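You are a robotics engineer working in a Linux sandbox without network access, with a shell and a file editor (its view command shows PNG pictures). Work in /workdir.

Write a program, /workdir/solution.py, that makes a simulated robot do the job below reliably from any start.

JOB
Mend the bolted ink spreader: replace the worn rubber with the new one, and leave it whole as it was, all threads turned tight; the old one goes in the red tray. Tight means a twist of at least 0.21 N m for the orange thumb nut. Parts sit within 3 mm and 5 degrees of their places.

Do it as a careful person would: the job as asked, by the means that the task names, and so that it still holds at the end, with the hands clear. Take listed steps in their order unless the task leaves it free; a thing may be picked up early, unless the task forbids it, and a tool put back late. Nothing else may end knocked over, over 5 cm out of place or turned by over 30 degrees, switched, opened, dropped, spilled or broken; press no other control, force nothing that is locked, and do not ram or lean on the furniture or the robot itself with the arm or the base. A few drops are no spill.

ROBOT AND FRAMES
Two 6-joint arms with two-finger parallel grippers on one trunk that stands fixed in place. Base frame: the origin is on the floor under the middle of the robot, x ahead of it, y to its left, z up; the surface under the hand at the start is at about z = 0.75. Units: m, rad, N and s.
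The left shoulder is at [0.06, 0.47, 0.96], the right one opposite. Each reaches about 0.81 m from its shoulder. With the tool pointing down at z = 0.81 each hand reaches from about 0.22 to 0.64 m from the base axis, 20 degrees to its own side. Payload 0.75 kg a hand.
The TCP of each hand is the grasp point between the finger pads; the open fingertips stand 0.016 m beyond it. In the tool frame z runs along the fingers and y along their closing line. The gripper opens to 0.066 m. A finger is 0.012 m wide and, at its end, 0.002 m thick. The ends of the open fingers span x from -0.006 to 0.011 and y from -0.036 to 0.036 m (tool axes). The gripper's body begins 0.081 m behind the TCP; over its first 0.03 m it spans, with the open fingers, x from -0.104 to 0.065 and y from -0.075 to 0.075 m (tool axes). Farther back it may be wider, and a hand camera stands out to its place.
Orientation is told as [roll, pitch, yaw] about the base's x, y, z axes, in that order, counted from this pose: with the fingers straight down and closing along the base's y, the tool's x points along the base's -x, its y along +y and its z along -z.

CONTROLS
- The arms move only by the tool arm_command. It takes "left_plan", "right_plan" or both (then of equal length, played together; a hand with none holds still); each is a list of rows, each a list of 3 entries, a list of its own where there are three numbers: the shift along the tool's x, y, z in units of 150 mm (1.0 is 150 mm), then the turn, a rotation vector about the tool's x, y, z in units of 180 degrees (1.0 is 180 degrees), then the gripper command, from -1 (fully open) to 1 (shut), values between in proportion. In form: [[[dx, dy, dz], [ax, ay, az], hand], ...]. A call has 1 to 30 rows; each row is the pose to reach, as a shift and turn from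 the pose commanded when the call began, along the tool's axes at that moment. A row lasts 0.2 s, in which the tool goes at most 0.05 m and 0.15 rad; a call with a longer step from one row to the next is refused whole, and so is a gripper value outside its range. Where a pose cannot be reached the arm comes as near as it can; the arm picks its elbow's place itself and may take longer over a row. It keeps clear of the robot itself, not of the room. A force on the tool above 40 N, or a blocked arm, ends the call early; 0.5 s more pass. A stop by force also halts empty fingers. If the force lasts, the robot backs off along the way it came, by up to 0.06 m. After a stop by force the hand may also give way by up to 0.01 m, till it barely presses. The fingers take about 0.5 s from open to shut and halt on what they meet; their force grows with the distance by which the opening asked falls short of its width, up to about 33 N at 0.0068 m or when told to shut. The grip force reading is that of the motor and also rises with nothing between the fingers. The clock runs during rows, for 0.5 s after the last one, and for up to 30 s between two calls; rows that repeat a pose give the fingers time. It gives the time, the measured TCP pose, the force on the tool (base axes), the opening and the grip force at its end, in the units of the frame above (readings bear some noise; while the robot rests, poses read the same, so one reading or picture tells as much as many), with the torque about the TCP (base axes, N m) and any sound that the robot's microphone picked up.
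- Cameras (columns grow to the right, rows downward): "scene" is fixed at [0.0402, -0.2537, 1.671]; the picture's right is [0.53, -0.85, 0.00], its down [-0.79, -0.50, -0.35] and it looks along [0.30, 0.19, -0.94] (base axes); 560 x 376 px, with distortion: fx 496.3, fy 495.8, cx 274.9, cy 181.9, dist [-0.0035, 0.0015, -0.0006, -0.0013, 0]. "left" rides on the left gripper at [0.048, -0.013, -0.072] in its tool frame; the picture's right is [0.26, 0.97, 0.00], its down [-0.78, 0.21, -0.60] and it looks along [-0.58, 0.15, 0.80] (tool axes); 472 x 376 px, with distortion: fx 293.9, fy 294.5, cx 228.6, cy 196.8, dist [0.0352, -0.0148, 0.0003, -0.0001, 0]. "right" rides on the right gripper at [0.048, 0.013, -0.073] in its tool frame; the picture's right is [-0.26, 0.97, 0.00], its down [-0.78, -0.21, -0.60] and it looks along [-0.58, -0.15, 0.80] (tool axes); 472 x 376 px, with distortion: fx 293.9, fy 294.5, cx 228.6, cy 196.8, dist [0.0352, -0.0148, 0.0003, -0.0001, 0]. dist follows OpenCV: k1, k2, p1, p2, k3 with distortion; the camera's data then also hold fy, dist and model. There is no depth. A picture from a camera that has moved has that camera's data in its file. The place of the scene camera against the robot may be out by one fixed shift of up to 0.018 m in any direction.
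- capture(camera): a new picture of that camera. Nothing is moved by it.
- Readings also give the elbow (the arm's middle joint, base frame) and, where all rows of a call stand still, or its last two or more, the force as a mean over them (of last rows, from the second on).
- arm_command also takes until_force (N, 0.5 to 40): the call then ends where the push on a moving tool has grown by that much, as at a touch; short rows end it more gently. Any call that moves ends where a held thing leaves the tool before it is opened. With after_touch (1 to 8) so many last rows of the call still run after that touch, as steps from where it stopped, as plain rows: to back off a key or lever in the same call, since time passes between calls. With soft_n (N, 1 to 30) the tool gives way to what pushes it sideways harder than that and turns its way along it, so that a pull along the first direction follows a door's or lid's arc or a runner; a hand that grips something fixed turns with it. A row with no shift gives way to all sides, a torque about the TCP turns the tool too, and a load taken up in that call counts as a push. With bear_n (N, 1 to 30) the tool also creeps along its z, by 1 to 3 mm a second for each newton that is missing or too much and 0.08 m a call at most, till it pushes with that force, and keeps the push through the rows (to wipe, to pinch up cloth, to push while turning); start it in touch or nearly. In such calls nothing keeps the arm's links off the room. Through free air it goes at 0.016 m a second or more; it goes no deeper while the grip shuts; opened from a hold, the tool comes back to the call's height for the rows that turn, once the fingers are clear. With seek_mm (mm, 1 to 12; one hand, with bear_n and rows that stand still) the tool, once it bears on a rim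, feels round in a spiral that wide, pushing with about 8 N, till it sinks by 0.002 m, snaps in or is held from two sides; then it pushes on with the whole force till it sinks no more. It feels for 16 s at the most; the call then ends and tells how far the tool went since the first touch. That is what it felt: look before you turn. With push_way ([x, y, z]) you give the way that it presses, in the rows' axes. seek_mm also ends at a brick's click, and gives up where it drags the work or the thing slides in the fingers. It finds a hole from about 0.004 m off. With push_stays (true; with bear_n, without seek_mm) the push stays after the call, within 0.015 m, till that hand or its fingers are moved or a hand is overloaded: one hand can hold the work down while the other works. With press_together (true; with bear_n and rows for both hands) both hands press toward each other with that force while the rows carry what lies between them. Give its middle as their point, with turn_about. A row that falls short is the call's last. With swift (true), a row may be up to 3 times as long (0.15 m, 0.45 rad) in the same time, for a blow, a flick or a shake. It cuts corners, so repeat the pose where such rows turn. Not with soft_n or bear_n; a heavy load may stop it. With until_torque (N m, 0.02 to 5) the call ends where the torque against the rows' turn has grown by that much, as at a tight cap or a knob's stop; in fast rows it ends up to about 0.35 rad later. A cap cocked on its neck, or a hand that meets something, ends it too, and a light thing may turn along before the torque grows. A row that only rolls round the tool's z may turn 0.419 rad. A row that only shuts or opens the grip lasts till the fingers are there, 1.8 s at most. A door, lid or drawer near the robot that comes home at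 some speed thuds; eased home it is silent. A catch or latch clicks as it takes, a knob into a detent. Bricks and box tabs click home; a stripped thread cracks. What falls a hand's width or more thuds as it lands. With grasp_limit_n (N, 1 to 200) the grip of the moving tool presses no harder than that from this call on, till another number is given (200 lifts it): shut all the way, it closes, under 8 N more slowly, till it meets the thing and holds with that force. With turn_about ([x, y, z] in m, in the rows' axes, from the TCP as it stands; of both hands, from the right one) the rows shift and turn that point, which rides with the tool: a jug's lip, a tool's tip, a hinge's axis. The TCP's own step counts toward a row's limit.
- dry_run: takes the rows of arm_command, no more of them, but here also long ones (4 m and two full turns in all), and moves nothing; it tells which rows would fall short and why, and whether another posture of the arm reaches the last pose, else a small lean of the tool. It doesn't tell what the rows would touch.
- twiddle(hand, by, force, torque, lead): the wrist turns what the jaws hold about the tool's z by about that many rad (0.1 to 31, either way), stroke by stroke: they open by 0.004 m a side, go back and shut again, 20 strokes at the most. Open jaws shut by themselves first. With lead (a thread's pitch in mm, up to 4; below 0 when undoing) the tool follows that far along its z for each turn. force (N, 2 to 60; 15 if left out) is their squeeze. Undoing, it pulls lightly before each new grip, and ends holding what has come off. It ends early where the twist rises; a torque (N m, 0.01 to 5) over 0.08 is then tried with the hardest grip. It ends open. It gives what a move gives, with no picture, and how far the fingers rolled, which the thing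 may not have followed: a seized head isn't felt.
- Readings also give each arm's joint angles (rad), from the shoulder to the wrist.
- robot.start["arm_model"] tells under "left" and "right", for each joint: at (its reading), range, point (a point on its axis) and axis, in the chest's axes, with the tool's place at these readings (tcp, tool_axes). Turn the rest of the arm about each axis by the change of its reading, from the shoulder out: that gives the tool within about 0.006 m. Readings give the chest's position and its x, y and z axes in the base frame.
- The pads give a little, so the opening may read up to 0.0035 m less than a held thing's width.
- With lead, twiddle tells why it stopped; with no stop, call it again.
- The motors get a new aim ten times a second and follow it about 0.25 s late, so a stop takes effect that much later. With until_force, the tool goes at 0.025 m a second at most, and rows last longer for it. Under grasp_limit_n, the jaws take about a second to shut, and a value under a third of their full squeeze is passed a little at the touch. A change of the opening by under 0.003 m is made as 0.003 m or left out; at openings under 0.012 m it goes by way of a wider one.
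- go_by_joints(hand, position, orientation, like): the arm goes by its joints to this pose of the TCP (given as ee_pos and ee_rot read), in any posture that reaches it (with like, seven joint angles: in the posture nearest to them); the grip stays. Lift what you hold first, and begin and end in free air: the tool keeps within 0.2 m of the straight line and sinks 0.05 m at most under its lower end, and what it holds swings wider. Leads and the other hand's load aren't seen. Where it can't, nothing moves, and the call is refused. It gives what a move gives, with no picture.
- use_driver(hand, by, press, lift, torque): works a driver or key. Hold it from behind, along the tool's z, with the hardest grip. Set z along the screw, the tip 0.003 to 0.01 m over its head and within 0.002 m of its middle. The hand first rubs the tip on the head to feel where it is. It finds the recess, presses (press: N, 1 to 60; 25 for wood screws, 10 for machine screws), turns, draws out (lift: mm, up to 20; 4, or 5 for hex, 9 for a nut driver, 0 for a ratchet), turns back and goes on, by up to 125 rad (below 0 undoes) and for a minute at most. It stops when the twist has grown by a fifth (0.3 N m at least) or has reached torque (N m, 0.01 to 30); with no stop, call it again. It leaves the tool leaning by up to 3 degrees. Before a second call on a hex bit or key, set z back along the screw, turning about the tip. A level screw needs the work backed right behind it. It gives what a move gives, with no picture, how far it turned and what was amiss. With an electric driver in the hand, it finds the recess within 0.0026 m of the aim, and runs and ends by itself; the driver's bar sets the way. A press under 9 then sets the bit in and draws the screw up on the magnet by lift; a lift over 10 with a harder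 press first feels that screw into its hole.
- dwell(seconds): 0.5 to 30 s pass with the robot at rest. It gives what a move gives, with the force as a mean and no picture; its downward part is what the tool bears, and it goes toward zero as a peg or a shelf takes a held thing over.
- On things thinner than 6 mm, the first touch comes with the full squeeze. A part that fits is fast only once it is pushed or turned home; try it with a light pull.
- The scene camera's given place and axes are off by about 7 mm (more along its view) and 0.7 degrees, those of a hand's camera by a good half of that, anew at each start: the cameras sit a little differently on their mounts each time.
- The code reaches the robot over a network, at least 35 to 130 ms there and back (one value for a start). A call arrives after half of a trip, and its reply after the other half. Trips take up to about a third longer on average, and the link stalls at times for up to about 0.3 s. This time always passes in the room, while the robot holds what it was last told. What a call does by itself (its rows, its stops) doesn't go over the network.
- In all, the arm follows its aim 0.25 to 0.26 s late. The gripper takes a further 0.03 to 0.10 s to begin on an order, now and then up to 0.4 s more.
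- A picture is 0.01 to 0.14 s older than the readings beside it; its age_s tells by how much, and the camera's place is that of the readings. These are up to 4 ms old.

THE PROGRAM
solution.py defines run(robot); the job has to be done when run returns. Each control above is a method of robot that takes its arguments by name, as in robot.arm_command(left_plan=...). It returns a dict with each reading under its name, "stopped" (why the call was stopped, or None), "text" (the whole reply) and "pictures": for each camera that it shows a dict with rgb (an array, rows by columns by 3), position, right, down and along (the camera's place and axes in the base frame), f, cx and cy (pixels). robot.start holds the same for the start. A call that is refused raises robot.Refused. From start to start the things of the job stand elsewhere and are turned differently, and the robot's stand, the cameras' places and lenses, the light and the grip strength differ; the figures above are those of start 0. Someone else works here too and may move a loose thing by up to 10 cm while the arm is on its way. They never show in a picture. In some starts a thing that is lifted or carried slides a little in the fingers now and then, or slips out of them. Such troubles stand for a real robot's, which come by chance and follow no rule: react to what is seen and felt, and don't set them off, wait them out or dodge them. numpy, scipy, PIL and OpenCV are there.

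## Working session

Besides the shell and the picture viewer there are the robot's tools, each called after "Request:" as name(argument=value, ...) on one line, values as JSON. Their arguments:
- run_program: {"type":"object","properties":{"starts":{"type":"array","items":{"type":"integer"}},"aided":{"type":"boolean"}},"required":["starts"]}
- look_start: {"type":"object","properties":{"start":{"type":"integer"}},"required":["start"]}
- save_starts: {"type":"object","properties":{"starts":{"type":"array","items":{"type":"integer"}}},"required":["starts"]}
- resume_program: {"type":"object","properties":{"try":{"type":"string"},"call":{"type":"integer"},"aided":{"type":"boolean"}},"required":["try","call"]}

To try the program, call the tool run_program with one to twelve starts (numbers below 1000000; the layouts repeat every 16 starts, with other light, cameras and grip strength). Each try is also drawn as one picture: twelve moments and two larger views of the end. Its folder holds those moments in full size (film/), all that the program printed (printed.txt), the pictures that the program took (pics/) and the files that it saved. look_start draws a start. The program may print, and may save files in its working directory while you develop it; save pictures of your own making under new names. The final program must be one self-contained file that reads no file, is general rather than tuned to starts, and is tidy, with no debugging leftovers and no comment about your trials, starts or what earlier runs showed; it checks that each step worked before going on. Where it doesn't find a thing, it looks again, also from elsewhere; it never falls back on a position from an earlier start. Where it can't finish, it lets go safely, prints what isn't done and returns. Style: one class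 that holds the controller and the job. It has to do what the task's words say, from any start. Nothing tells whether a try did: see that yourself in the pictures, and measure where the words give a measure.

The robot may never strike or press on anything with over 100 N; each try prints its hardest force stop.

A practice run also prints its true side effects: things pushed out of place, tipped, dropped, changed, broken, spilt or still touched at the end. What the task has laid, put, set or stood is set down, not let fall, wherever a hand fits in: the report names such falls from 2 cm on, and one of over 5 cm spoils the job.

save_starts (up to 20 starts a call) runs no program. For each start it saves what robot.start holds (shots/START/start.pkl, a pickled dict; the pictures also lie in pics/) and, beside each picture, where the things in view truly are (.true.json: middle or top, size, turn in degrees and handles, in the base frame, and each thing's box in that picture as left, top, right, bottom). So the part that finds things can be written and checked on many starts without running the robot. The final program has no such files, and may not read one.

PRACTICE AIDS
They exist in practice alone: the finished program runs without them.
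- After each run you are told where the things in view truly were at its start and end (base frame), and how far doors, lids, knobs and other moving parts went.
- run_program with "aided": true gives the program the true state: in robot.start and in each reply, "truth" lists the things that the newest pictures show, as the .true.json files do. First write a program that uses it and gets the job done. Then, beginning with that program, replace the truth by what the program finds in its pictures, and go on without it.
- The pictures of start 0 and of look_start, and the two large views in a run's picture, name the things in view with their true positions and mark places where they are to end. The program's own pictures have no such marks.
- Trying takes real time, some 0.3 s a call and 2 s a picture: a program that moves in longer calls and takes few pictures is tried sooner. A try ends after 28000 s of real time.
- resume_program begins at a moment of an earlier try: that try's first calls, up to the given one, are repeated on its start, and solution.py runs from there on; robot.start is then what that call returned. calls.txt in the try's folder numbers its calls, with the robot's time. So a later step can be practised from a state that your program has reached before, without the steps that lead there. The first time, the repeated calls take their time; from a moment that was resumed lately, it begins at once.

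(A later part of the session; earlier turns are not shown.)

Request:
run_program(starts=[143,135,139,132,148,151,155,159,144,146,154,158], aided=true)

```text
start 143: the program ran to its end; ended at 701 s after 372 calls; force stops 0; side effects: none; picture: runs/041_start143/film.png
truly, at the start (base frame, m): new rubber middle [0.391, 0.273, 0.771], turned -111.0 degrees; clamp bar middle [0.405, -0.01, 0.789], turned -90.0 degrees; orange thumb nut middle [0.405, -0.01, 0.802], turned -90.0 degrees; worn rubber middle [0.394, -0.01, 0.779], turned -90.0 degrees; red tray top [0.389, -0.212, 0.754], turned -89.0 degrees; red tray middle [0.389, -0.212, 0.764], turned -89.0 degrees; spreader handle middle [0.436, -0.01, 0.783], turned -90.0 degrees; spreader jig middle [0.425, -0.01, 0.762], turned -90.0 degrees; spreader leaflet middle [0.635, -0.04, 0.883], turned -90.0 degrees; spares board middle [0.41, 0.25, 0.758], turned -92.0 degrees; rubber band middle [0.458, -0.431, 0.751], turned -90.0 degrees; cord offcut middle [0.511, -0.432, 0.752]; jar lid middle [0.564, -0.476, 0.813], turned -90.0 degrees; pigment jar middle [0.564, -0.476, 0.784], turned -90.0 degrees; rubber band middle [0.489, -0.5, 0.755], turned -90.0 degrees; rubber band middle [0.488, -0.499, 0.751], turned -90.0 degrees
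truly, at the end (base frame, m): new rubber middle [0.394, -0.009, 0.779], turned -91.0 degrees; clamp bar middle [0.405, -0.01, 0.789], turned -91.0 degrees; orange thumb nut middle [0.405, -0.009, 0.802], turned -126.0 degrees; worn rubber middle [0.387, -0.212, 0.758], turned -179.0 degrees; rubber band middle [0.458, -0.431, 0.751], turned -90.0 degrees; cardboard sheet middle [0.375, -0.59, 0.752], turned -90.0 degrees; masking tape wad middle [0.432, -0.565, 0.758], turned -115.0 degrees; rubber band middle [0.48, -0.505, 0.754], turned -90.0 degrees; rubber band middle [0.482, -0.501, 0.752], turned -90.0 degrees; rubber band middle [0.489, -0.5, 0.755], turned -90.0 degrees; rubber band middle [0.488, -0.499, 0.751], turned -90.0 degrees; cord offcut middle [0.511, -0.432, 0.752]; spares board middle [0.41, 0.25, 0.758], turned -92.0 degrees; jar lid middle [0.564, -0.476, 0.813], turned -90.0 degrees; bottle cap middle [0.554, -0.603, 0.89], turned -162.0 degrees; cloth scrap middle [0.526, 0.408, 0.751], its own corners [[0.499, 0.454, 0.751], [0.504, 0.391, 0.751], [0.543, 0.364, 0.751], [0.563, 0.424, 0.751]], 100% lying open
281 the right arm was stopped: stopped in row 7 (right hand): the held thing left the tool; the commanded pose is now the measured one
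The spreader is mended and the worn rubber lies in the red tray.
calls 372 clock 700.5 real 1811

start 135: the program ran to its end; ended at 748 s after 419 calls; force stops 0; side effects: none; picture: runs/041_start135/film.png
truly, at the start (base frame, m): new rubber middle [0.396, 0.272, 0.77], turned 68.0 degrees; clamp bar middle [0.455, 0.04, 0.789], turned -90.0 degrees; orange thumb nut middle [0.455, 0.04, 0.802], turned -90.0 degrees; worn rubber middle [0.444, 0.04, 0.779], turned -90.0 degrees; red tray top [0.436, -0.19, 0.754], turned -72.0 degrees; red tray middle [0.436, -0.19, 0.764], turned -72.0 degrees; spreader handle middle [0.486, 0.04, 0.783], turned -90.0 degrees; spreader jig middle [0.475, 0.04, 0.762], turned -90.0 degrees; spares board middle [0.436, 0.278, 0.758], turned -91.0 degrees; spreader leaflet middle [0.685, 0.01, 0.883], turned -90.0 degrees
truly, at the end (base frame, m): new rubber middle [0.444, 0.041, 0.779], turned -91.0 degrees; clamp bar middle [0.456, 0.039, 0.789], turned -91.0 degrees; orange thumb nut middle [0.455, 0.04, 0.802], turned -144.0 degrees; worn rubber middle [0.437, -0.189, 0.758], turned -162.0 degrees; cardboard sheet middle [0.425, -0.54, 0.752], turned -90.0 degrees; spares board middle [0.437, 0.278, 0.758], turned -91.0 degrees; rubber band middle [0.508, -0.381, 0.751], turned -90.0 degrees; rubber band middle [0.53, -0.455, 0.754], turned -90.0 degrees; rubber band middle [0.532, -0.451, 0.752], turned -90.0 degrees; rubber band middle [0.539, -0.45, 0.755], turned -90.0 degrees; rubber band middle [0.538, -0.449, 0.751], turned -90.0 degrees; cardboard disc middle [0.533, -0.51, 0.751], turned -90.0 degrees; cord offcut middle [0.561, -0.382, 0.752]; jar lid middle [0.614, -0.426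, 0.813], turned -90.0 degrees; cloth scrap middle [0.576, 0.458, 0.751], its own corners [[0.549, 0.504, 0.751], [0.554, 0.441, 0.751], [0.593, 0.414, 0.751], [0.613, 0.474, 0.751]], 100% lying open; cardboard disc middle [0.572, -0.485, 0.751], turned -90.0 degrees
366 the thumb nut does not get tight
The spreader is mended and the worn rubber lies in the red tray.
calls 419 clock 748.5 real 1789

start 139: the program ran to its end; ended at 899 s after 502 calls; force stops 0; side effects: none; picture: runs/041_start139/film.png
truly, at the start (base frame, m): new rubber middle [0.5, 0.145, 0.77], turned 110.0 degrees; clamp bar middle [0.455, -0.06, 0.789], turned -90.0 degrees; orange thumb nut middle [0.455, -0.06, 0.802], turned -90.0 degrees; worn rubber middle [0.444, -0.06, 0.779], turned -90.0 degrees; red tray top [0.461, -0.309, 0.754], turned -92.0 degrees; red tray middle [0.461, -0.309, 0.764], turned -92.0 degrees; spares board middle [0.44, 0.198, 0.758], turned -99.0 degrees; spreader handle middle [0.486, -0.06, 0.783], turned -90.0 degrees; spreader jig middle [0.475, -0.06, 0.762], turned -90.0 degrees; spreader leaflet middle [0.685, -0.09, 0.883], turned -90.0 degrees; rubber band middle [0.508, -0.481, 0.751], turned -90.0 degrees; cord offcut middle [0.561, -0.482, 0.752]; jar lid middle [0.614, -0.526, 0.813], turned -90.0 degrees; foam offcut middle [0.685, 0.194, 0.752], its own corners [[0.608, 0.275, 0.752], [0.595, 0.132, 0.752], [0.759, 0.137, 0.752], [0.776, 0.234, 0.752]], 100% lying open; pigment jar middle [0.614, -0.526, 0.784], turned -90.0 degrees; rubber band middle [0.539, -0.55, 0.755], turned -90.0 degrees
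truly, at the end (base frame, m): new rubber middle [0.445, -0.058, 0.779], turned -91.0 degrees; clamp bar middle [0.455, -0.059, 0.789], turned -91.0 degrees; orange thumb nut middle [0.455, -0.059, 0.802], turned -16.0 degrees; worn rubber middle [0.462, -0.31, 0.758], turned -2.0 degrees; red tray top [0.462, -0.308, 0.754], turned -92.0 degrees; red tray middle [0.462, -0.308, 0.764], turned -92.0 degrees; rubber band middle [0.508, -0.481, 0.751], turned -90.0 degrees; cardboard sheet middle [0.425, -0.64, 0.752], turned -90.0 degrees; masking tape wad middle [0.482, -0.615, 0.758], turned -115.0 degrees; spares board middle [0.44, 0.198, 0.758], turned -99.0 degrees; cord offcut middle [0.561, -0.482, 0.752]; cardboard disc middle [0.533, -0.61, 0.751], turned -90.0 degrees; cloth scrap middle [0.576, 0.358, 0.751], its own corners [[0.549, 0.404, 0.751], [0.554, 0.341, 0.751], [0.593, 0.314, 0.751], [0.613, 0.374, 0.751]], 100% lying open; pigment jar middle [0.614, -0.526, 0.784], turned -90.0 degrees; rubber band middle [0.536, -0.663, 0.752], turned -90.0 degrees; rubber band middle [0.545, -0.667, 0.751], turned -90.0 degrees
196 the new rubber does not get down to its place on the spreader
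210 the new rubber does not get down to its place on the spreader
225 the new rubber does not get down to its place on the spreader
298 the clamp bar does not get down to its place on the spreader
316 the clamp bar does not get down to its place on the spreader
328 the clamp bar does not get down to its place on the spreader
366 the clamp bar does not get down to its place on the spreader
417 the right arm was stopped: stopped in row 13 (right hand): the held thing left the tool; the commanded pose is now the measured one
The spreader is mended and the worn rubber lies in the red tray.
calls 502 clock 899.0 real 2132

start 132: the program ran to its end; ended at 665 s after 368 calls; force stops 0; side effects: none; picture: runs/041_start132/film.png
truly, at the start (base frame, m): new rubber middle [0.337, 0.268, 0.769], turned -141.0 degrees; clamp bar middle [0.405, -0.01, 0.789], turned -90.0 degrees; orange thumb nut middle [0.405, -0.01, 0.802], turned -90.0 degrees; worn rubber middle [0.394, -0.01, 0.779], turned -90.0 degrees; red tray top [0.369, -0.204, 0.754], turned -87.0 degrees; spares board middle [0.38, 0.27, 0.758], turned -87.0 degrees; red tray middle [0.369, -0.204, 0.764], turned -87.0 degrees; spreader handle middle [0.436, -0.01, 0.783], turned -90.0 degrees; spreader jig middle [0.425, -0.01, 0.762], turned -90.0 degrees; foam offcut middle [0.635, 0.244, 0.752], its own corners [[0.558, 0.325, 0.752], [0.545, 0.182, 0.752], [0.709, 0.187, 0.752], [0.726, 0.284, 0.752]], 100% lying open; spreader leaflet middle [0.615, -0.044, 0.883], turned -88.0 degrees; flowered cloth middle [0.643, 0.311, 0.753], its own corners [[0.535, 0.425, 0.753], [0.525, 0.222, 0.751], [0.739, 0.28, 0.756], [0.715, 0.372, 0.752]], 100% lying open; cloth scrap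 middle [0.526, 0.408, 0.751], its own corners [[0.499, 0.454, 0.751], [0.504, 0.391, 0.751], [0.543, 0.364, 0.751], [0.563, 0.424, 0.751]], 100% lying open; rubber band middle [0.458, -0.431, 0.751], turned -90.0 degrees
truly, at the end (base frame, m): new rubber middle [0.394, -0.009, 0.779], turned -91.0 degrees; clamp bar middle [0.405, -0.009, 0.789], turned -91.0 degrees; orange thumb nut middle [0.405, -0.009, 0.802], turned 50.0 degrees; worn rubber middle [0.367, -0.205, 0.758], turned -176.0 degrees; red tray top [0.369, -0.204, 0.754], turned -87.0 degrees; cardboard sheet middle [0.375, -0.59, 0.752], turned -90.0 degrees; rubber band middle [0.458, -0.431, 0.751], turned -90.0 degrees; masking tape wad middle [0.432, -0.565, 0.758], turned -115.0 degrees; spares board middle [0.38, 0.27, 0.758], turned -87.0 degrees; rubber band middle [0.48, -0.505, 0.754], turned -90.0 degrees; rubber band middle [0.482, -0.501, 0.752], turned -90.0 degrees; rubber band middle [0.489, -0.5, 0.755], turned -90.0 degrees; rubber band middle [0.488, -0.499, 0.751], turned -90.0 degrees; bottle cap middle [0.554, -0.603, 0.89], turned -162.0 degrees; cloth scrap middle [0.526, 0.408, 0.751], its own corners [[0.499, 0.454, 0.751], [0.504, 0.391, 0.751], [0.543, 0.364, 0.751], [0.563, 0.424, 0.751]], 100% lying open; cord offcut middle [0.511, -0.432, 0.752]
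The spreader is mended and the worn rubber lies in the red tray.
calls 368 clock 664.5 real 1615

start 148: the program ran to its end; ended at 722 s after 393 calls; force stops 0; side effects: none; picture: runs/041_start148/film.png
truly, at the start (base frame, m): new rubber middle [0.337, 0.268, 0.769], turned -141.0 degrees; clamp bar middle [0.405, -0.01, 0.789], turned -90.0 degrees; orange thumb nut middle [0.405, -0.01, 0.802], turned -90.0 degrees; worn rubber middle [0.394, -0.01, 0.779], turned -90.0 degrees; red tray top [0.369, -0.204, 0.754], turned -87.0 degrees; spares board middle [0.38, 0.27, 0.758], turned -87.0 degrees; spreader handle middle [0.436, -0.01, 0.783], turned -90.0 degrees; spreader jig middle [0.425, -0.01, 0.762], turned -90.0 degrees; red tray middle [0.369, -0.204, 0.764], turned -87.0 degrees; spreader leaflet middle [0.615, -0.044, 0.883], turned -88.0 degrees; foam offcut middle [0.635, 0.244, 0.752], its own corners [[0.558, 0.325, 0.752], [0.545, 0.182, 0.752], [0.709, 0.187, 0.752], [0.726, 0.284, 0.752]], 100% lying open; cloth scrap middle [0.526, 0.408, 0.751], its own corners [[0.499, 0.454, 0.751], [0.504, 0.391, 0.751], [0.543, 0.364, 0.751], [0.563, 0.424, 0.751]], 100% lying open; flowered cloth middle [0.643, 0.311, 0.753], its own corners [[0.535, 0.425, 0.753], [0.525, 0.222, 0.751], [0.739, 0.28, 0.756], [0.715, 0.372, 0.752]], 100% lying open
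truly, at the end (base frame, m): new rubber middle [0.394, -0.009, 0.779], turned -91.0 degrees; clamp bar middle [0.405, -0.009, 0.789], turned -91.0 degrees; orange thumb nut middle [0.405, -0.009, 0.802], turned -140.0 degrees; worn rubber middle [0.368, -0.202, 0.758], turned -176.0 degrees; red tray top [0.369, -0.204, 0.754], turned -87.0 degrees; cardboard sheet middle [0.375, -0.59, 0.752], turned -90.0 degrees; rubber band middle [0.458, -0.431, 0.751], turned -90.0 degrees; masking tape wad middle [0.432, -0.565, 0.758], turned -115.0 degrees; spares board middle [0.38, 0.27, 0.758], turned -87.0 degrees; rubber band middle [0.482, -0.501, 0.752], turned -90.0 degrees; rubber band middle [0.489, -0.5, 0.755], turned -90.0 degrees; rubber band middle [0.488, -0.499, 0.751], turned -90.0 degrees; cord offcut middle [0.511, -0.432, 0.752]; bottle cap middle [0.554, -0.603, 0.89], turned -162.0 degrees; cardboard disc middle [0.483, -0.56, 0.751], turned -90.0 degrees; jar lid middle [0.564, -0.476, 0.813], turned -90.0 degrees
254 the thumb nut is not between the fingers
290 the right arm was stopped: stopped in row 7 (right hand): the held thing left the tool; the commanded pose is now the measured one
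The spreader is mended and the worn rubber lies in the red tray.
calls 393 clock 721.8 real 1846

start 151: the program ran to its end; ended at 662 s after 384 calls; force stops 0; side effects: none; picture: runs/041_start151/film.png
truly, at the start (base frame, m): new rubber middle [0.396, 0.272, 0.77], turned 68.0 degrees; clamp bar middle [0.455, 0.04, 0.789], turned -90.0 degrees; orange thumb nut middle [0.455, 0.04, 0.802], turned -90.0 degrees; worn rubber middle [0.444, 0.04, 0.779], turned -90.0 degrees; red tray top [0.436, -0.19, 0.754], turned -72.0 degrees; red tray middle [0.436, -0.19, 0.764], turned -72.0 degrees; spreader handle middle [0.486, 0.04, 0.783], turned -90.0 degrees; spreader jig middle [0.475, 0.04, 0.762], turned -90.0 degrees; spares board middle [0.436, 0.278, 0.758], turned -91.0 degrees; spreader leaflet middle [0.685, 0.01, 0.883], turned -90.0 degrees
truly, at the end (base frame, m): new rubber middle [0.444, 0.041, 0.779], turned -91.0 degrees; clamp bar middle [0.455, 0.041, 0.789], turned -91.0 degrees; orange thumb nut middle [0.455, 0.04, 0.802], turned -144.0 degrees; cardboard sheet middle [0.425, -0.54, 0.752], turned -90.0 degrees; masking tape wad middle [0.482, -0.515, 0.758], turned -115.0 degrees; spares board middle [0.436, 0.278, 0.758], turned -91.0 degrees; rubber band middle [0.509, -0.381, 0.751], turned -90.0 degrees; rubber band middle [0.53, -0.455, 0.754], turned -90.0 degrees; rubber band middle [0.532, -0.451, 0.752], turned -90.0 degrees; rubber band middle [0.539, -0.45, 0.755], turned -90.0 degrees; rubber band middle [0.538, -0.449, 0.751], turned -90.0 degrees; bottle cap middle [0.604, -0.553, 0.89], turned -162.0 degrees; cardboard disc middle [0.533, -0.51, 0.751], turned -90.0 degrees; cord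 offcut middle [0.561, -0.382, 0.752]; rubber band middle [0.536, -0.563, 0.752], turned -90.0 degrees; jar lid middle [0.614, -0.426, 0.813], turned -90.0 degrees
261 the thumb nut does not get down to its place on the spreader
The spreader is mended and the worn rubber lies in the red tray.
calls 384 clock 661.9 real 1708

start 155: the program ran to its end; ended at 613 s after 354 calls; force stops 1, the hardest at 40 N; side effects: none; picture: runs/041_start155/film.png
truly, at the start (base frame, m): new rubber middle [0.5, 0.145, 0.77], turned 110.0 degrees; clamp bar middle [0.455, -0.06, 0.789], turned -90.0 degrees; orange thumb nut middle [0.455, -0.06, 0.802], turned -90.0 degrees; worn rubber middle [0.444, -0.06, 0.779], turned -90.0 degrees; red tray top [0.461, -0.309, 0.754], turned -92.0 degrees; spreader handle middle [0.486, -0.06, 0.783], turned -90.0 degrees; spares board middle [0.44, 0.198, 0.758], turned -99.0 degrees; spreader jig middle [0.475, -0.06, 0.762], turned -90.0 degrees; red tray middle [0.461, -0.309, 0.764], turned -92.0 degrees; spreader leaflet middle [0.685, -0.09, 0.883], turned -90.0 degrees; rubber band middle [0.508, -0.481, 0.751], turned -90.0 degrees; foam offcut middle [0.685, 0.194, 0.752], its own corners [[0.608, 0.275, 0.752], [0.595, 0.132, 0.752], [0.759, 0.137, 0.752], [0.776, 0.234, 0.752]], 100% lying open; cord offcut middle [0.561, -0.482, 0.752]; flowered cloth middle [0.693, 0.261, 0.753], its own corners [[0.585, 0.375, 0.753], [0.575, 0.172, 0.751], [0.789, 0.23, 0.756], [0.765, 0.322, 0.752]], 100% lying open
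truly, at the end (base frame, m): new rubber middle [0.446, -0.057, 0.779], turned -91.0 degrees; clamp bar middle [0.457, -0.057, 0.789], turned -91.0 degrees; orange thumb nut middle [0.456, -0.058, 0.802], turned -154.0 degrees; worn rubber middle [0.461, -0.31, 0.758], turned -2.0 degrees; red tray top [0.461, -0.309, 0.754], turned -92.0 degrees; red tray middle [0.461, -0.309, 0.764], turned -92.0 degrees; rubber band middle [0.508, -0.481, 0.751], turned -90.0 degrees; cardboard sheet middle [0.425, -0.64, 0.752], turned -90.0 degrees; masking tape wad middle [0.482, -0.615, 0.758], turned -115.0 degrees; rubber band middle [0.53, -0.555, 0.754], turned -90.0 degrees; rubber band middle [0.532, -0.551, 0.752], turned -90.0 degrees; rubber band middle [0.539, -0.55, 0.755], turned -90.0 degrees; rubber band middle [0.538, -0.549, 0.751], turned -90.0 degrees; spares board middle [0.44, 0.198, 0.758], turned -99.0 degrees; cord offcut middle [0.561, -0.482, 0.752]; cloth scrap middle [0.576, 0.358, 0.751], its own corners [[0.549, 0.404, 0.751], [0.554, 0.341, 0.751], [0.593, 0.314, 0.751], [0.613, 0.374, 0.751]], 100% lying open
257 the right arm was stopped: stopped in row 7 (right hand): the force on the tool passed its limit at 40 N (the readings are from after the stop); the c
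259 the right arm was stopped: stopped in row 4 (right hand): the held thing left the tool; the commanded pose is now the measured one
The spreader is mended and the worn rubber lies in the red tray.
calls 354 clock 612.9 real 1627

start 159: the program ran to its end; ended at 644 s after 344 calls; force stops 0; side effects: none; picture: runs/041_start159/film.png
truly, at the start (base frame, m): new rubber middle [0.391, 0.273, 0.771], turned -111.0 degrees; clamp bar middle [0.405, -0.01, 0.789], turned -90.0 degrees; orange thumb nut middle [0.405, -0.01, 0.802], turned -90.0 degrees; worn rubber middle [0.394, -0.01, 0.779], turned -90.0 degrees; red tray top [0.389, -0.211, 0.754], turned -89.0 degrees; red tray middle [0.389, -0.211, 0.764], turned -89.0 degrees; spreader handle middle [0.436, -0.01, 0.783], turned -90.0 degrees; spreader jig middle [0.425, -0.01, 0.762], turned -90.0 degrees; spreader leaflet middle [0.635, -0.04, 0.883], turned -90.0 degrees; rubber band middle [0.459, -0.431, 0.751], turned -90.0 degrees; spares board middle [0.41, 0.25, 0.758], turned -92.0 degrees; cord offcut middle [0.511, -0.432, 0.752]; jar lid middle [0.564, -0.476, 0.813], turned -90.0 degrees; pigment jar middle [0.564, -0.476, 0.784], turned -90.0 degrees; rubber band middle [0.489, -0.5, 0.755], turned -90.0 degrees; rubber band middle [0.488, -0.499, 0.751], turned -90.0 degrees
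truly, at the end (base frame, m): new rubber middle [0.393, -0.009, 0.779], turned -91.0 degrees; clamp bar middle [0.404, -0.009, 0.789], turned -91.0 degrees; orange thumb nut middle [0.405, -0.009, 0.802], turned -142.0 degrees; worn rubber middle [0.389, -0.211, 0.758], turned -179.0 degrees; red tray top [0.389, -0.211, 0.754], turned -89.0 degrees; rubber band middle [0.459, -0.431, 0.751], turned -90.0 degrees; cardboard sheet middle [0.375, -0.59, 0.752], turned -90.0 degrees; masking tape wad middle [0.432, -0.565, 0.758], turned -115.0 degrees; rubber band middle [0.482, -0.501, 0.752], turned -90.0 degrees; rubber band middle [0.489, -0.5, 0.755], turned -90.0 degrees; spares board middle [0.41, 0.25, 0.758], turned -92.0 degrees; cord offcut middle [0.511, -0.432, 0.752]; jar lid middle [0.564, -0.476, 0.813], turned -90.0 degrees; cloth scrap middle [0.526, 0.408, 0.751], its own corners [[0.499, 0.454, 0.751], [0.504, 0.391, 0.751], [0.543, 0.364, 0.751], [0.563, 0.424, 0.751]], 100% lying open; bottle cap middle [0.554, -0.603, 0.89], turned -162.0 degrees; cardboard disc middle [0.483, -0.56, 0.751], turned -90.0 degrees
252 the right arm was stopped: stopped in row 7 (right hand): the held thing left the tool; the commanded pose is now the measured one
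The spreader is mended and the worn rubber lies in the red tray.
calls 344 clock 644.0 real 1624

start 144: the program ran to its end; ended at 604 s after 341 calls; force stops 0; side effects: none; picture: runs/041_start144/film.png
truly, at the start (base frame, m): new rubber middle [0.386, 0.071, 0.768], turned 19.0 degrees; clamp bar middle [0.405, -0.11, 0.789], turned -90.0 degrees; orange thumb nut middle [0.405, -0.11, 0.802], turned -90.0 degrees; worn rubber middle [0.394, -0.11, 0.779], turned -90.0 degrees; red tray top [0.395, -0.35, 0.754], turned -100.0 degrees; spreader handle middle [0.436, -0.11, 0.783], turned -90.0 degrees; spreader jig middle [0.425, -0.11, 0.762], turned -90.0 degrees; spares board middle [0.387, 0.143, 0.758], turned -95.0 degrees; red tray middle [0.395, -0.35, 0.764], turned -100.0 degrees; rubber band middle [0.459, -0.531, 0.751], turned -90.0 degrees; spreader leaflet middle [0.612, -0.134, 0.883], turned -90.0 degrees; jar lid middle [0.564, -0.576, 0.813], turned -90.0 degrees; cord offcut middle [0.511, -0.532, 0.752]; pigment jar middle [0.564, -0.576, 0.784], turned -90.0 degrees; rubber band middle [0.489, -0.6, 0.755], turned -90.0 degrees; rubber band middle [0.482, -0.601, 0.752], turned -90.0 degrees
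truly, at the end (base frame, m): new rubber middle [0.394, -0.109, 0.779], turned -91.0 degrees; clamp bar middle [0.405, -0.11, 0.789], turned -91.0 degrees; orange thumb nut middle [0.405, -0.109, 0.802], turned -157.0 degrees; worn rubber middle [0.395, -0.35, 0.758], turned -9.0 degrees; red tray top [0.395, -0.35, 0.754], turned -100.0 degrees; red tray middle [0.395, -0.35, 0.764], turned -100.0 degrees; rubber band middle [0.459, -0.531, 0.751], turned -90.0 degrees; rubber band middle [0.48, -0.605, 0.754], turned -90.0 degrees; rubber band middle [0.482, -0.601, 0.752], turned -90.0 degrees; rubber band middle [0.489, -0.6, 0.755], turned -90.0 degrees; rubber band middle [0.488, -0.599, 0.751], turned -90.0 degrees; jar lid middle [0.564, -0.576, 0.813], turned -90.0 degrees; masking tape wad middle [0.432, -0.665, 0.758], turned -115.0 degrees; cardboard sheet middle [0.375, -0.69, 0.752], turned -90.0 degrees; cloth scrap middle [0.526, 0.308, 0.751], its own corners [[0.499, 0.354, 0.751], [0.504, 0.291, 0.751], [0.543, 0.264, 0.751], [0.563, 0.324, 0.751]], 100% lying open; pigment jar middle [0.564, -0.576, 0.784], turned -90.0 degrees
240 the right arm was stopped: stopped in row 5 (right hand): the held thing left the tool; the commanded pose is now the measured one
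241 the right arm was stopped: stopped in row 3 (right hand): the held thing left the tool; the commanded pose is now the measured one
The spreader is mended and the worn rubber lies in the red tray.
calls 341 clock 604.3 real 1515

start 146: the program ran to its end; ended at 601 s after 324 calls; force stops 0; side effects: none; picture: runs/041_start146/film.png
truly, at the start (base frame, m): new rubber middle [0.263, 0.303, 0.77], turned 101.0 degrees; clamp bar middle [0.355, -0.01, 0.789], turned -90.0 degrees; orange thumb nut middle [0.355, -0.01, 0.802], turned -90.0 degrees; worn rubber middle [0.344, -0.01, 0.779], turned -90.0 degrees; red tray top [0.352, -0.236, 0.754], turned -86.0 degrees; spares board middle [0.346, 0.233, 0.758], turned -91.0 degrees; spreader handle middle [0.386, -0.01, 0.783], turned -90.0 degrees; red tray middle [0.352, -0.236, 0.764], turned -86.0 degrees; spreader jig middle [0.375, -0.01, 0.762], turned -90.0 degrees; spreader leaflet middle [0.566, -0.042, 0.883], turned -91.0 degrees; foam offcut middle [0.585, 0.244, 0.752], its own corners [[0.508, 0.325, 0.752], [0.495, 0.182, 0.752], [0.659, 0.187, 0.752], [0.676, 0.284, 0.752]], 100% lying open; flowered cloth middle [0.593, 0.312, 0.753], its own corners [[0.485, 0.425, 0.753], [0.475, 0.222, 0.751], [0.689, 0.28, 0.756], [0.665, 0.372, 0.752]], 100% lying open; rubber band middle [0.409, -0.431, 0.751], turned -90.0 degrees; cloth scrap middle [0.476, 0.408, 0.751], its own corners [[0.449, 0.454, 0.751], [0.454, 0.391, 0.751], [0.493, 0.364, 0.751], [0.513, 0.424, 0.751]], 100% lying open; cord offcut middle [0.461, -0.432, 0.752]; pigment jar middle [0.514, -0.476, 0.784], turned -90.0 degrees
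truly, at the end (base frame, m): new rubber middle [0.344, -0.008, 0.779], turned -91.0 degrees; clamp bar middle [0.355, -0.01, 0.789], turned -91.0 degrees; orange thumb nut middle [0.355, -0.009, 0.802], turned -126.0 degrees; worn rubber middle [0.35, -0.235, 0.758], turned -176.0 degrees; red tray top [0.353, -0.235, 0.754], turned -86.0 degrees; rubber band middle [0.409, -0.431, 0.751], turned -90.0 degrees; masking tape wad middle [0.382, -0.565, 0.758], turned -115.0 degrees; rubber band middle [0.43, -0.505, 0.754], turned -90.0 degrees; jar lid middle [0.514, -0.476, 0.813], turned -90.0 degrees; bottle cap middle [0.504, -0.603, 0.89], turned -162.0 degrees; rubber band middle [0.432, -0.501, 0.752], turned -90.0 degrees; rubber band middle [0.439, -0.5, 0.755], turned -90.0 degrees; rubber band middle [0.438, -0.499, 0.751], turned -90.0 degrees; cardboard sheet middle [0.325, -0.59, 0.752], turned -90.0 degrees; cord offcut middle [0.461, -0.432, 0.752]; cardboard disc middle [0.433, -0.56, 0.751], turned -90.0 degrees
241 the right arm was stopped: stopped in row 8 (right hand): the held thing left the tool; the commanded pose is now the measured one
The spreader is mended and the worn rubber lies in the red tray.
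calls 324 clock 600.8 real 1478

start 154: the program ran to its end; ended at 686 s after 371 calls; force stops 0; side effects: none; picture: runs/041_start154/film.png
truly, at the start (base frame, m): new rubber middle [0.482, 0.181, 0.771], turned 169.0 degrees; clamp bar middle [0.455, -0.16, 0.789], turned -90.0 degrees; orange thumb nut middle [0.455, -0.16, 0.802], turned -90.0 degrees; worn rubber middle [0.444, -0.16, 0.779], turned -90.0 degrees; red tray top [0.435, -0.389, 0.754], turned -89.0 degrees; red tray middle [0.435, -0.389, 0.764], turned -89.0 degrees; spreader handle middle [0.486, -0.16, 0.783], turned -90.0 degrees; spreader jig middle [0.475, -0.16, 0.762], turned -90.0 degrees; spares board middle [0.457, 0.102, 0.758], turned -91.0 degrees; spreader leaflet middle [0.685, -0.19, 0.883], turned -90.0 degrees; rubber band middle [0.509, -0.581, 0.751], turned -90.0 degrees
truly, at the end (base frame, m): new rubber middle [0.445, -0.158, 0.779], turned -90.0 degrees; orange thumb nut middle [0.456, -0.159, 0.802], turned 89.0 degrees; worn rubber middle [0.434, -0.389, 0.758], turned 2.0 degrees; red tray top [0.436, -0.388, 0.754], turned -89.0 degrees; red tray middle [0.436, -0.388, 0.764], turned -89.0 degrees; rubber band middle [0.509, -0.581, 0.751], turned -90.0 degrees; cord offcut middle [0.561, -0.582, 0.752]; rubber band middle [0.53, -0.655, 0.754], turned -90.0 degrees; rubber band middle [0.532, -0.651, 0.752], turned -90.0 degrees; rubber band middle [0.539, -0.65, 0.755], turned -90.0 degrees; rubber band middle [0.538, -0.649, 0.751], turned -90.0 degrees; jar lid middle [0.614, -0.626, 0.813], turned -90.0 degrees; masking tape wad middle [0.482, -0.715, 0.758], turned -115.0 degrees; cardboard sheet middle [0.425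, -0.74, 0.752], turned -90.0 degrees; spreader jig middle [0.475, -0.16, 0.762], turned -90.0 degrees; spreader handle middle [0.487, -0.159, 0.783], turned -90.0 degrees
241 the thumb nut has moved
The spreader is mended and the worn rubber lies in the red tray.
calls 371 clock 685.7 real 1778

start 158: the program ran to its end; ended at 669 s after 378 calls; force stops 0; side effects: none; picture: runs/041_start158/film.png
truly, at the start (base frame, m): new rubber middle [0.294, 0.218, 0.765], turned -118.0 degrees; clamp bar middle [0.355, -0.16, 0.789], turned -90.0 degrees; orange thumb nut middle [0.355, -0.16, 0.802], turned -90.0 degrees; worn rubber middle [0.344, -0.16, 0.779], turned -90.0 degrees; spares board middle [0.349, 0.087, 0.758], turned -93.0 degrees; spreader handle middle [0.386, -0.16, 0.783], turned -90.0 degrees; spreader jig middle [0.375, -0.16, 0.762], turned -90.0 degrees; red tray middle [0.337, -0.359, 0.764], turned -92.0 degrees; foam offcut middle [0.585, 0.094, 0.752], its own corners [[0.508, 0.175, 0.752], [0.495, 0.032, 0.752], [0.659, 0.037, 0.752], [0.676, 0.134, 0.752]], 100% lying open; flowered cloth middle [0.593, 0.162, 0.753], its own corners [[0.485, 0.275, 0.753], [0.475, 0.072, 0.751], [0.689, 0.13, 0.756], [0.665, 0.222, 0.752]], 100% lying open; cloth scrap middle [0.476, 0.258, 0.751], its own corners [[0.449, 0.304, 0.751], [0.454, 0.241, 0.751], [0.493, 0.214, 0.751], [0.513, 0.274, 0.751]], 100% lying open; spreader leaflet middle [0.57, -0.189, 0.883], turned -89.0 degrees; jar lid middle [0.514, -0.626, 0.813], turned -90.0 degrees; rubber band middle [0.408, -0.581, 0.751], turned -90.0 degrees; cord offcut middle [0.461, -0.582, 0.752]; pigment jar middle [0.514, -0.626, 0.784], turned -90.0 degrees
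truly, at the end (base frame, m): new rubber middle [0.345, -0.16, 0.779], turned -91.0 degrees; clamp bar middle [0.356, -0.16, 0.789], turned -91.0 degrees; orange thumb nut middle [0.355, -0.159, 0.802], turned -166.0 degrees; worn rubber middle [0.338, -0.358, 0.758], turned -2.0 degrees; red tray top [0.338, -0.359, 0.754], turned -92.0 degrees; red tray middle [0.338, -0.359, 0.764], turned -92.0 degrees; rubber band middle [0.408, -0.581, 0.751], turned -90.0 degrees; cord offcut middle [0.461, -0.582, 0.752]; jar lid middle [0.514, -0.626, 0.813], turned -90.0 degrees; rubber band middle [0.43, -0.655, 0.754], turned -90.0 degrees; rubber band middle [0.439, -0.65, 0.755], turned -90.0 degrees; rubber band middle [0.432, -0.651, 0.752], turned -90.0 degrees; rubber band middle [0.438, -0.649, 0.751], turned -90.0 degrees; cloth scrap middle [0.476, 0.258, 0.751], its own corners [[0.449, 0.304, 0.751], [0.454, 0.241, 0.751], [0.493, 0.214, 0.751], [0.513, 0.274, 0.751]], 100% lying open; pigment jar middle [0.514, -0.626, 0.784], turned -90.0 degrees; spreader handle middle [0.386, -0.16, 0.783], turned -91.0 degrees
277 the right arm was stopped: stopped in row 5 (right hand): the held thing left the tool; the commanded pose is now the measured one
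The spreader is mended and the worn rubber lies in the red tray.
calls 378 clock 668.6 real 1711
```

```bash
cd /workdir/runs; for s in 143 144 146 155 158 159 139 148; do echo "=== $s"; grep -v "joints allow a turn about the tool's z of: \[[^/]*$" 041_start$s/dev.txt | grep -B7 -A7 "TROUBLE the right arm was stopped" | cut -c1-175 | grep -v "sight\|held thumb"; done
```

```text
=== 143
[267 516s] move [-1. -1. 83.] r [ 0.51 -1.28 -6.23 -6.44  3.61 -3.04] q6 0.12 F [ 1.2  0.7 -0.6] M [0.03 0.04 0.02] w 27.1 15.8
[268 518s] move [-1. -1. 77.] r [-1.43  1.23 -3.05 -1.   -1.23  4.35] q6 0.12 F [ 0.3 -0.8 -1.2] M [ 0.06 -0.11 -0.02] w 27.1 15.7
[276 529s] settle x8 r [-0.09  1.07  1.3   3.15 -1.63  2.48] q6 0.12 F [ 1.5  2.1 -0.2] M [0.   0.01 0.01] w 27.1 15.4
[279 533s]    trace (-0.2 -0.2 6.9) (-0.2 0.4 4.4) (0.3 0.7 2.6)
[279 533s] creep [-1. -1. 68.] None r [ 0.31  0.66  2.62  2.93 -1.02  1.04] q6 0.12 F [-2.9 -4.4 -1.8] M [0.06 0.08 0.03] w 26.7 15.1
[280 534s] bear +1 r [-0.82 -0.47 69.97] q6 0.12 F [-5.4 -7.5  9.7] M [ 0.14 -0.07  0.02] w 26.7 15.1
[281 536s] arm_command {} STOP: stopped in row 7 (right hand): the held thing left the tool; the commanded pose is now the measured one | right joints allow a turn about the t
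[281 536s] TROUBLE the right arm was stopped: stopped in row 7 (right hand): the held thing left the tool; the commanded pose is now the measured one
[284 540s] move [ 9. -4. 86.] r [-0.44 -0.11 -4.18 -3.21  4.1  -3.13] q6 -2.47 F [ 3.9  4.4 -0.4] M [-0.11  0.05  0.01] w 39.9 0.0
[285 545s] move [ 13. -74. 175.] r [-2.93 -0.96  1.87  0.72  3.23 -0.91] q6 -0.77 F [ 0.5 -0.9 -0.5] M [0.   0.08 0.01] w 39.9 0.0
[288 550s] move [-2. -1. 88.] r [ 1.39  1.44  0.17 -3.92 -1.34  3.51] q6 -0.67 F [4.3 3.9 0.8] M [-0.08  0.1  -0.01] w 43.9 0.2
[291 553s] roll -2.08 None r [-0.47 -1.04 85.43] q6 -2.74 F [-2.6 -0.9 -1.4] M [ 0.09 -0.08  0.04] w 39.9 0.0
[292 555s] move [-0. -1. 69.] r [0.27 0.6  0.32 0.49 3.18 5.74] q6 -2.75 F [-0.3 -0.7 -1. ] M [ 0.08 -0.12  0.  ] w 39.9 0.0
=== 144
[232 423s] move [ 1. -1. 84.] r [ 0.31  3.35 -0.45 -2.03 -6.63  0.81] q6 -0.75 F [1.6 2.7 0.4] M [-0.01  0.13 -0.02] w 26.8 15.9
[233 424s] move [ 1. -1. 78.] r [ 0.13 -0.76 -0.16  3.93  3.09  1.37] q6 -0.77 F [ 3.9  3.9 -0.9] M [-0.09  0.12  0.  ] w 26.8 16.1
[235 427s] settle x2 r [-0.45  0.13  0.16  2.31 -0.4   1.02] q6 -0.76 F [-1.5 -1.4 -1. ] M [ 0.06 -0.06 -0.04] w 26.8 15.4
[238 432s]    trace (0.3 0.1 9.6) (-0.1 -0.4 3.4) (0.0 -0.0 3.0)
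[238 432s] creep [ 1. -1. 67.] None r [ 0.   -0.05  3.   -1.52  1.17  1.39] q6 -0.76 F [-2.7 -2.3  9.1] M [-0.25  0.16  0.  ] w 26.5 14.9
[239 433s] bear +1 r [ 1.43 -0.81 68.21] q6 -0.76 F [-6.2 -5.6 14. ] M [-0.12  0.2   0.02] w 26.6 15.6
[240 435s] arm_command {} STOP: stopped in row 5 (right hand): the held thing left the tool; the commanded pose is now the measured one | right joints allow a turn about the t
[240 435s] TROUBLE the right arm was stopped: stopped in row 5 (right hand): the held thing left the tool; the commanded pose is now the measured one
[241 436s] arm_command {} STOP: stopped in row 3 (right hand): the held thing left the tool; the commanded pose is now the measured one | right joints allow a turn about the t
[241 436s] TROUBLE the right arm was stopped: stopped in row 3 (right hand): the held thing left the tool; the commanded pose is now the measured one
[244 440s] move [ 9.  7. 87.] r [-1.43 -0.96 -5.56 -7.16  6.71 -1.35] q6 -2.73 F [ 2.5  0.8 -1.2] M [-0.12  0.07  0.01] w 40.0 0.1
[245 443s] move [ 78.   8. 175.] r [ 4.01  0.01 -1.34 -1.71  0.39  1.05] q6 -2.41 F [3.6 3.2 1.3] M [-0.01  0.03  0.  ] w 40.0 0.1
[248 448s] move [-0. -2. 87.] r [-1.72  1.84  5.5   5.02 -5.43  2.57] q6 -2.31 F [-1.3 -1.  -1.1] M [ 0.11 -0.02  0.01] w 44.0 0.1
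[251 450s] roll -0.44 None r [-1.75  0.47 93.22] q6 -2.75 F [ 1.   1.5 -1.1] M [ 0.06 -0.08 -0.03] w 40.0 0.0
[252 452s] move [ 0. -0. 69.] r [-1.02 -2.    1.08 -6.21  4.8   1.23] q6 -2.75 F [-2.  -1.4 -0.7] M [ 0.07 -0.08 -0.01] w 40.0 0.1
=== 146
[227 432s] move [ 1. -1. 85.] r [ 0.33  1.1  -2.52 -1.78 -0.11  1.55] q6 0.20 F [ 0.1  0.4 -1.2] M [0.13 0.   0.02] w 26.9 15.9
[228 433s] move [ 1. -1. 79.] r [-0.98  0.26 -1.86  1.47  1.09  1.39] q6 0.20 F [-1.5 -0.6 -1. ] M [ 0.1  -0.02  0.02] w 26.9 16.0
[236 444s] settle x8 r [-0.23  0.39  1.23  1.08 -0.58  1.05] q6 0.20 F [-0.2  1.1 -0.4] M [-0.12  0.03  0.02] w 26.9 15.5
[239 448s]    trace (-0.1 0.7 8.2) (-0.2 0.3 2.9) (-0.9 0.5 1.4)
[239 448s] creep [ 1. -1. 70.] None r [-0.88  0.55  1.4   2.64 -2.16  2.35] q6 0.20 F [-2.1 -2.6 -1.7] M [ 0.05 -0.11  0.03] w 26.9 15.4
[240 449s] bear +1 r [ 0.13 -0.89 70.73] q6 0.20 F [-5.4 -7.9 10.8] M [ 0.04 -0.03  0.01] w 26.9 15.9
[241 452s] arm_command {} STOP: stopped in row 8 (right hand): the held thing left the tool; the commanded pose is now the measured one | right joints allow a turn about the t
[241 452s] TROUBLE the right arm was stopped: stopped in row 8 (right hand): the held thing left the tool; the commanded pose is now the measured one
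[244 456s] move [14. -4. 86.] r [-1.11 -0.4  -5.26 -3.48  6.14 -1.43] q6 -2.47 F [ 3.9  5.6 -1.6] M [-0.13 -0.02  0.01] w 39.9 0.0
[245 458s] move [ 44. -11. 145.] r [ 0.08 -0.26  2.99 -2.63 -1.33  2.86] q6 -1.97 F [-2.7 -4.6 -0.8] M [ 0.1  -0.05  0.03] w 39.9 0.1
[248 462s] move [-1. -0. 89.] r [-0.27 -1.62 -3.86 -9.31  0.05  2.21] q6 -1.89 F [ 1.1  0.  -0.6] M [-0.02  0.   -0.01] w 44.1 0.0
[251 464s] roll -0.86 None r [-0.91 -0.84 85.87] q6 -2.75 F [ 2.8  5.1 -0.2] M [-0.12  0.05  0.02] w 39.9 0.0
[252 466s] move [-1. -0. 69.] r [0.17 0.96 2.13 1.84 1.05 5.46] q6 -2.75 F [ 1.8  3.5 -0.5] M [-0.13  0.02 -0.03] w 39.9 0.1
=== 155
[245 433s] move [-1.  1. 84.] r [ 0.24  0.82 -2.69 -3.99  0.7  -1.47] q6 2.32 F [5.3 4.8 0. ] M [-0.06  0.08  0.  ] w 27.2 12.2
[246 435s] move [-1.  1. 78.] r [-1.27  0.12 -2.63 -3.63  5.4  -1.99] q6 2.32 F [-0.6 -1.6 -2.1] M [ 0.1  -0.04  0.02] w 27.2 12.9
[251 442s] settle x5 r [ 0.22 -0.41  0.29 -3.41 -3.24 -1.51] q6 2.32 F [ 5.   4.6 -0.5] M [-0.08  0.1  -0.02] w 27.2 13.0
[255 447s]    trace (0.1 1.3 9.5) (0.1 0.9 10.7) (0.2 -0.6 3.5) (0.2 -0.5 3.5)
[255 447s] creep [-1.  1. 67.] None r [ 0.2  -0.49  3.47 -0.78 -1.4  -2.43] q6 2.32 F [-2.9 -3.8 -0.7] M [0.01 0.07 0.02] w 27.2 12.6
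[256 448s] bear +1 r [-0.05  0.55 70.63] q6 2.32 F [-5.8 -6.5 13.2] M [0.03 0.1  0.02] w 27.2 12.1
[257 450s] arm_command {} STOP: stopped in row 7 (right hand): the force on the tool passed its limit at 40 N (the readings are from after the stop); the commanded pose is now
[257 450s] TROUBLE the right arm was stopped: stopped in row 7 (right hand): the force on the tool passed its limit at 40 N (the readings are from after the stop); the command
[259 453s] arm_command {} STOP: stopped in row 4 (right hand): the held thing left the tool; the commanded pose is now the measured one | right joints allow a turn about the t
[259 453s] TROUBLE the right arm was stopped: stopped in row 4 (right hand): the held thing left the tool; the commanded pose is now the measured one
[262 459s] move [-30. -30. 175.] r [-1.29 -0.26 -2.94 -5.05  8.91 -3.34] q6 -0.29 F [1.2 1.4 0.6] M [-0.06  0.12 -0.01] w 40.0 0.0
[265 464s] move [ 1.  2. 87.] r [-0.12 -0.1   1.31 -2.53 -1.38  1.11] q6 -0.28 F [-1.5 -1.8 -1.1] M [-0.09  0.   -0.02] w 44.0 0.2
[268 467s] roll -2.47 None r [ 1.97  2.29 88.57] q6 -2.75 F [-1.9 -1.   0. ] M [ 0.03 -0.03  0.02] w 40.0 0.1
[269 469s] move [ 2.  2. 69.] r [ 0.04 -0.83 -1.89  2.44  3.75  7.26] q6 -2.76 F [ 3.3  2.1 -0.9] M [-0.04  0.14 -0.04] w 40.0 0.1
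[270 470s] settle x1 r [-0.39  0.66 -0.71 -0.82 -0.99 -1.51] q6 -2.75 F [-1.5 -1.9 -0.9] M [ 0.08 -0.09 -0.01] w 40.0 0.1
=== 158
[263 471s] move [-0. -1. 83.] r [-0.96  1.52 -0.35  1.16  2.37 -1.75] q6 -0.72 F [-2.5 -2.5 -0.2] M [ 0.1  -0.05  0.04] w 26.8 12.8
[264 473s] move [-0. -1. 77.] r [ 1.11 -1.94 -1.06 -5.18 -1.58  2.29] q6 -0.73 F [ 0.  -0.2 -1.1] M [-0.04  0.    0.02] w 26.8 12.4
[272 484s] settle x8 r [-0.12  0.03  0.1  -0.94 -0.05 -1.98] q6 -0.72 F [0.3 0.8 0.2] M [-0.09  0.01  0.  ] w 26.8 12.4
[275 489s]    trace (-0.0 0.2 5.9) (0.7 0.7 5.2) (-0.0 -0.2 2.3)
[275 489s] creep [-0. -1. 67.] None r [-0.04 -0.2   2.27  3.15 -4.73 -0.16] q6 -0.72 F [-0.7 -0.7  5.9] M [-0.04 -0.01 -0.02] w 26.8 12.2
[276 490s] bear +1 r [ 0.28 -2.   65.39] q6 -0.73 F [-0.9 -2.7  9.3] M [-0.09  0.05  0.07] w 26.4 10.9
[277 493s] arm_command {} STOP: stopped in row 5 (right hand): the held thing left the tool; the commanded pose is now the measured one | right joints allow a turn about the t
[277 493s] TROUBLE the right arm was stopped: stopped in row 5 (right hand): the held thing left the tool; the commanded pose is now the measured one
[280 497s] move [ 6.  7. 87.] r [ -3.95  -5.77  -6.57 -27.8    9.82  79.41] q6 -2.72 F [ 1.2  1.7 -0.9] M [-0.1   0.01  0.05] w 40.0 0.1
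[281 499s] move [ 6.  7. 87.] r [ 0.12 -2.44 -0.55 -2.7  -0.57 -6.69] q6 -2.64 F [-0.8 -1.1 -1.2] M [ 0.1  -0.03 -0.02] w 40.0 0.0
[282 502s] move [ 30. -15. 145.] r [3.03 1.64 0.86 0.83 1.08 2.69] q6 -1.85 F [2.  1.7 0.2] M [-0.07  0.03  0.02] w 40.0 0.0
[285 507s] move [ 0. -1. 88.] r [-0.01 -1.02  1.6  -3.18 -2.33  0.03] q6 -1.77 F [1.5 1.1 0.3] M [-0.04  0.11 -0.04] w 43.9 0.1
[288 509s] roll -0.98 None r [ 0.29 -1.23 89.85] q6 -2.75 F [ 3.2  2.5 -0.9] M [-0.11  0.05  0.01] w 40.0 0.2
=== 159
[246 465s] move [-1. -2. 83.] r [-0.32  0.83  0.37 -2.64  1.77  2.9 ] q6 0.11 F [0.6 0.1 0. ] M [ 0.03  0.05 -0.04] w 25.7 15.9
[247 467s] move [-1. -2. 77.] r [-0.24 -0.31  0.24 -1.31  1.05 -1.13] q6 0.12 F [-2.7 -2.6 -0.7] M [ 0.09 -0.08  0.  ] w 25.7 15.6
[247 467s] settle x0 r [-0.24 -0.31  0.24 -1.31  1.05 -1.13] q6 0.12 F [-2.7 -2.6 -0.7] M [ 0.09 -0.08  0.  ] w 25.7 15.6
[250 471s]    trace (0.4 0.1 6.2) (-0.1 -0.3 2.7) (0.2 0.1 2.8)
[250 471s] creep [-1. -2. 66.] None r [ 0.2   0.09  2.82  0.34 -0.31  0.94] q6 0.12 F [0.7 0.8 3.6] M [-0.12  0.04  0.01] w 25.7 15.9
[251 472s] bear +1 r [-0.78 -1.83 68.9 ] q6 0.12 F [-6.8 -8.5  9.6] M [ 0.06 -0.11  0.04] w 25.7 15.4
[252 475s] arm_command {} STOP: stopped in row 7 (right hand): the held thing left the tool; the commanded pose is now the measured one | right joints allow a turn about the t
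[252 475s] TROUBLE the right arm was stopped: stopped in row 7 (right hand): the held thing left the tool; the commanded pose is now the measured one
[255 479s] move [11. -9. 86.] r [-3.15  0.57 -5.55 -4.24  3.74  4.65] q6 -2.34 F [ 0.4  0.1 -1.5] M [ 0.03 -0.06 -0.07] w 40.0 0.0
[256 481s] move [ 33. -22. 145.] r [-1.6   1.8  -0.57 -1.46  3.17 10.1 ] q6 -1.79 F [3.7 4.2 0. ] M [-0.1   0.05  0.01] w 40.0 0.1
[259 485s] move [-1. -1. 88.] r [-2.41 -0.74  0.27 -3.91  2.02 -2.42] q6 -1.72 F [-2.4 -2.8 -0.9] M [ 0.09 -0.08 -0.02] w 43.9 0.1
[262 487s] roll -1.03 None r [-2.67 -0.9  89.59] q6 -2.75 F [-1.7 -1.8 -0.5] M [ 0.01 -0.03 -0.01] w 40.0 0.0
[263 489s] move [-0. -1. 69.] r [ 1.21  0.12  0.2   3.05 -1.19  4.29] q6 -2.76 F [-2.8 -3.6  0.1] M [ 0.11 -0.06 -0.03] w 40.0 0.1
=== 139
[405 726s] move [ 0.  1. 85.] r [ 0.04  0.63 -0.65 -4.27  1.88  2.38] q6 2.32 F [ 4.   4.5 -0.3] M [-0.09  0.07  0.  ] w 27.0 16.1
[406 728s] move [ 0.  1. 79.] r [-0.85  1.03 -0.42  2.56  2.91  3.11] q6 2.32 F [4.4 4.3 0.4] M [-0.11  0.09 -0.02] w 27.0 16.3
[412 736s] settle x6 r [ 0.09  0.36 -0.65  0.42 -2.8  -1.05] q6 2.32 F [-3.2 -3.1 -0.8] M [ 0.1  -0.1  -0.04] w 27.0 15.3
[415 741s]    trace (0.1 0.5 9.6) (0.5 0.4 6.4) (0.9 1.5 6.2)
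[415 741s] creep [ 0.  1. 68.] None r [ 0.86  1.54  6.2   4.16 -8.42 -0.74] q6 2.32 F [1.2 0.9 5.9] M [0.01 0.05 0.  ] w 27.0 15.9
[416 742s] bear +1 r [ 1.47  3.44 73.57] q6 2.32 F [-2.3 -2.6 12.2] M [-0.07  0.12 -0.02] w 27.0 15.5
[417 745s] arm_command {} STOP: stopped in row 13 (right hand): the held thing left the tool; the commanded pose is now the measured one | right joints allow a turn about the 
[417 745s] TROUBLE the right arm was stopped: stopped in row 13 (right hand): the held thing left the tool; the commanded pose is now the measured one
[420 750s] move [10. -4. 86.] r [-1.95 -0.31 -6.23 -8.69  9.21  1.91] q6 -2.42 F [-1.1 -1.5 -0.6] M [ 0.07 -0.05  0.03] w 40.0 0.1
[421 751s] move [10. -4. 86.] r [-0.72  0.87  0.96  3.67 -2.83  0.98] q6 -2.42 F [ 3.3  4.8 -0.4] M [-0.14  0.1   0.01] w 40.0 0.0
[422 755s] move [ 10. -73. 145.] r [-0.18 -2.53 -3.49  1.22  8.36 -2.88] q6 -0.93 F [5.8 5.3 0.1] M [-0.05  0.13 -0.03] w 40.0 0.1
[425 759s] move [-0. -2. 88.] r [-0.56  3.94  8.22  5.23 -8.75  7.99] q6 -0.81 F [-4.1 -4.7 -0.4] M [ 0.1  -0.06  0.01] w 44.0 0.1
[428 762s] roll -1.94 None r [ 0.16  1.49 94.5 ] q6 -2.75 F [ 0.8 -0.4 -0.5] M [ 0.03 -0.06 -0.01] w 40.0 0.0
=== 148
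[279 527s] move [-1. -0. 85.] r [-0.83  1.3  -0.67 -1.35 -2.35  2.03] q6 0.18 F [ 4.5  4.3 -0.5] M [-0.03 -0.06  0.  ] w 26.8 15.7
[280 529s] move [-1. -0. 79.] r [ 0.18  0.13  3.61 -0.21  0.53  3.46] q6 0.18 F [-1.9 -1.7 -0.4] M [ 0.03  0.06 -0.01] w 26.8 15.3
[285 536s] settle x5 r [ 0.38  0.21  0.27  1.99 -1.62 -0.39] q6 0.18 F [3.3 4.3 0.3] M [ 0.   -0.02  0.03] w 26.8 16.3
[288 540s]    trace (-0.4 -0.2 6.6) (-0.5 -0.6 2.5) (0.2 0.0 1.0)
[288 540s] creep [-1. -0. 70.] None r [ 0.21  0.04  1.01 -0.51  0.67 -1.79] q6 0.18 F [-3.  -3.4 -1.1] M [-0.07 -0.09 -0.01] w 26.8 15.5
[289 542s] bear +1 r [-0.26 -0.75 70.69] q6 0.18 F [-3.  -4.8  7.7] M [-0.01  0.03  0.  ] w 26.8 15.5
[290 544s] arm_command {} STOP: stopped in row 7 (right hand): the held thing left the tool; the commanded pose is now the measured one | right joints allow a turn about the t
[290 544s] TROUBLE the right arm was stopped: stopped in row 7 (right hand): the held thing left the tool; the commanded pose is now the measured one
[293 549s] move [12. -6. 86.] r [-0.52 -0.43 -0.84 -6.61  4.15  4.75] q6 -2.28 F [1.6 1.3 0.4] M [-0.05  0.05  0.01] w 40.0 0.0
[294 552s] move [ 44. -65. 145.] r [-1.9   0.54 -3.09  3.12  3.01 -1.28] q6 -1.26 F [6.3 5.9 0.6] M [-0.03  0.05 -0.02] w 40.0 0.0
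[297 557s] move [-2. -0. 89.] r [-0.64  1.59  0.77 -5.43 -3.58  5.73] q6 -1.13 F [-1.  -1.6 -0.6] M [ 0.08 -0.03  0.01] w 44.0 0.1
[300 560s] roll -1.62 None r [-1.78  1.27 88.15] q6 -2.74 F [ 0.6  1.8 -0.8] M [ 0.09 -0.09  0.01] w 40.0 0.0
[301 562s] move [-1. -1. 69.] r [ 1.2   0.15  4.45  6.11 -3.98 -1.25] q6 -2.75 F [2.8 3.9 0.1] M [-0.03 -0.01  0.  ] w 40.0 0.1
```

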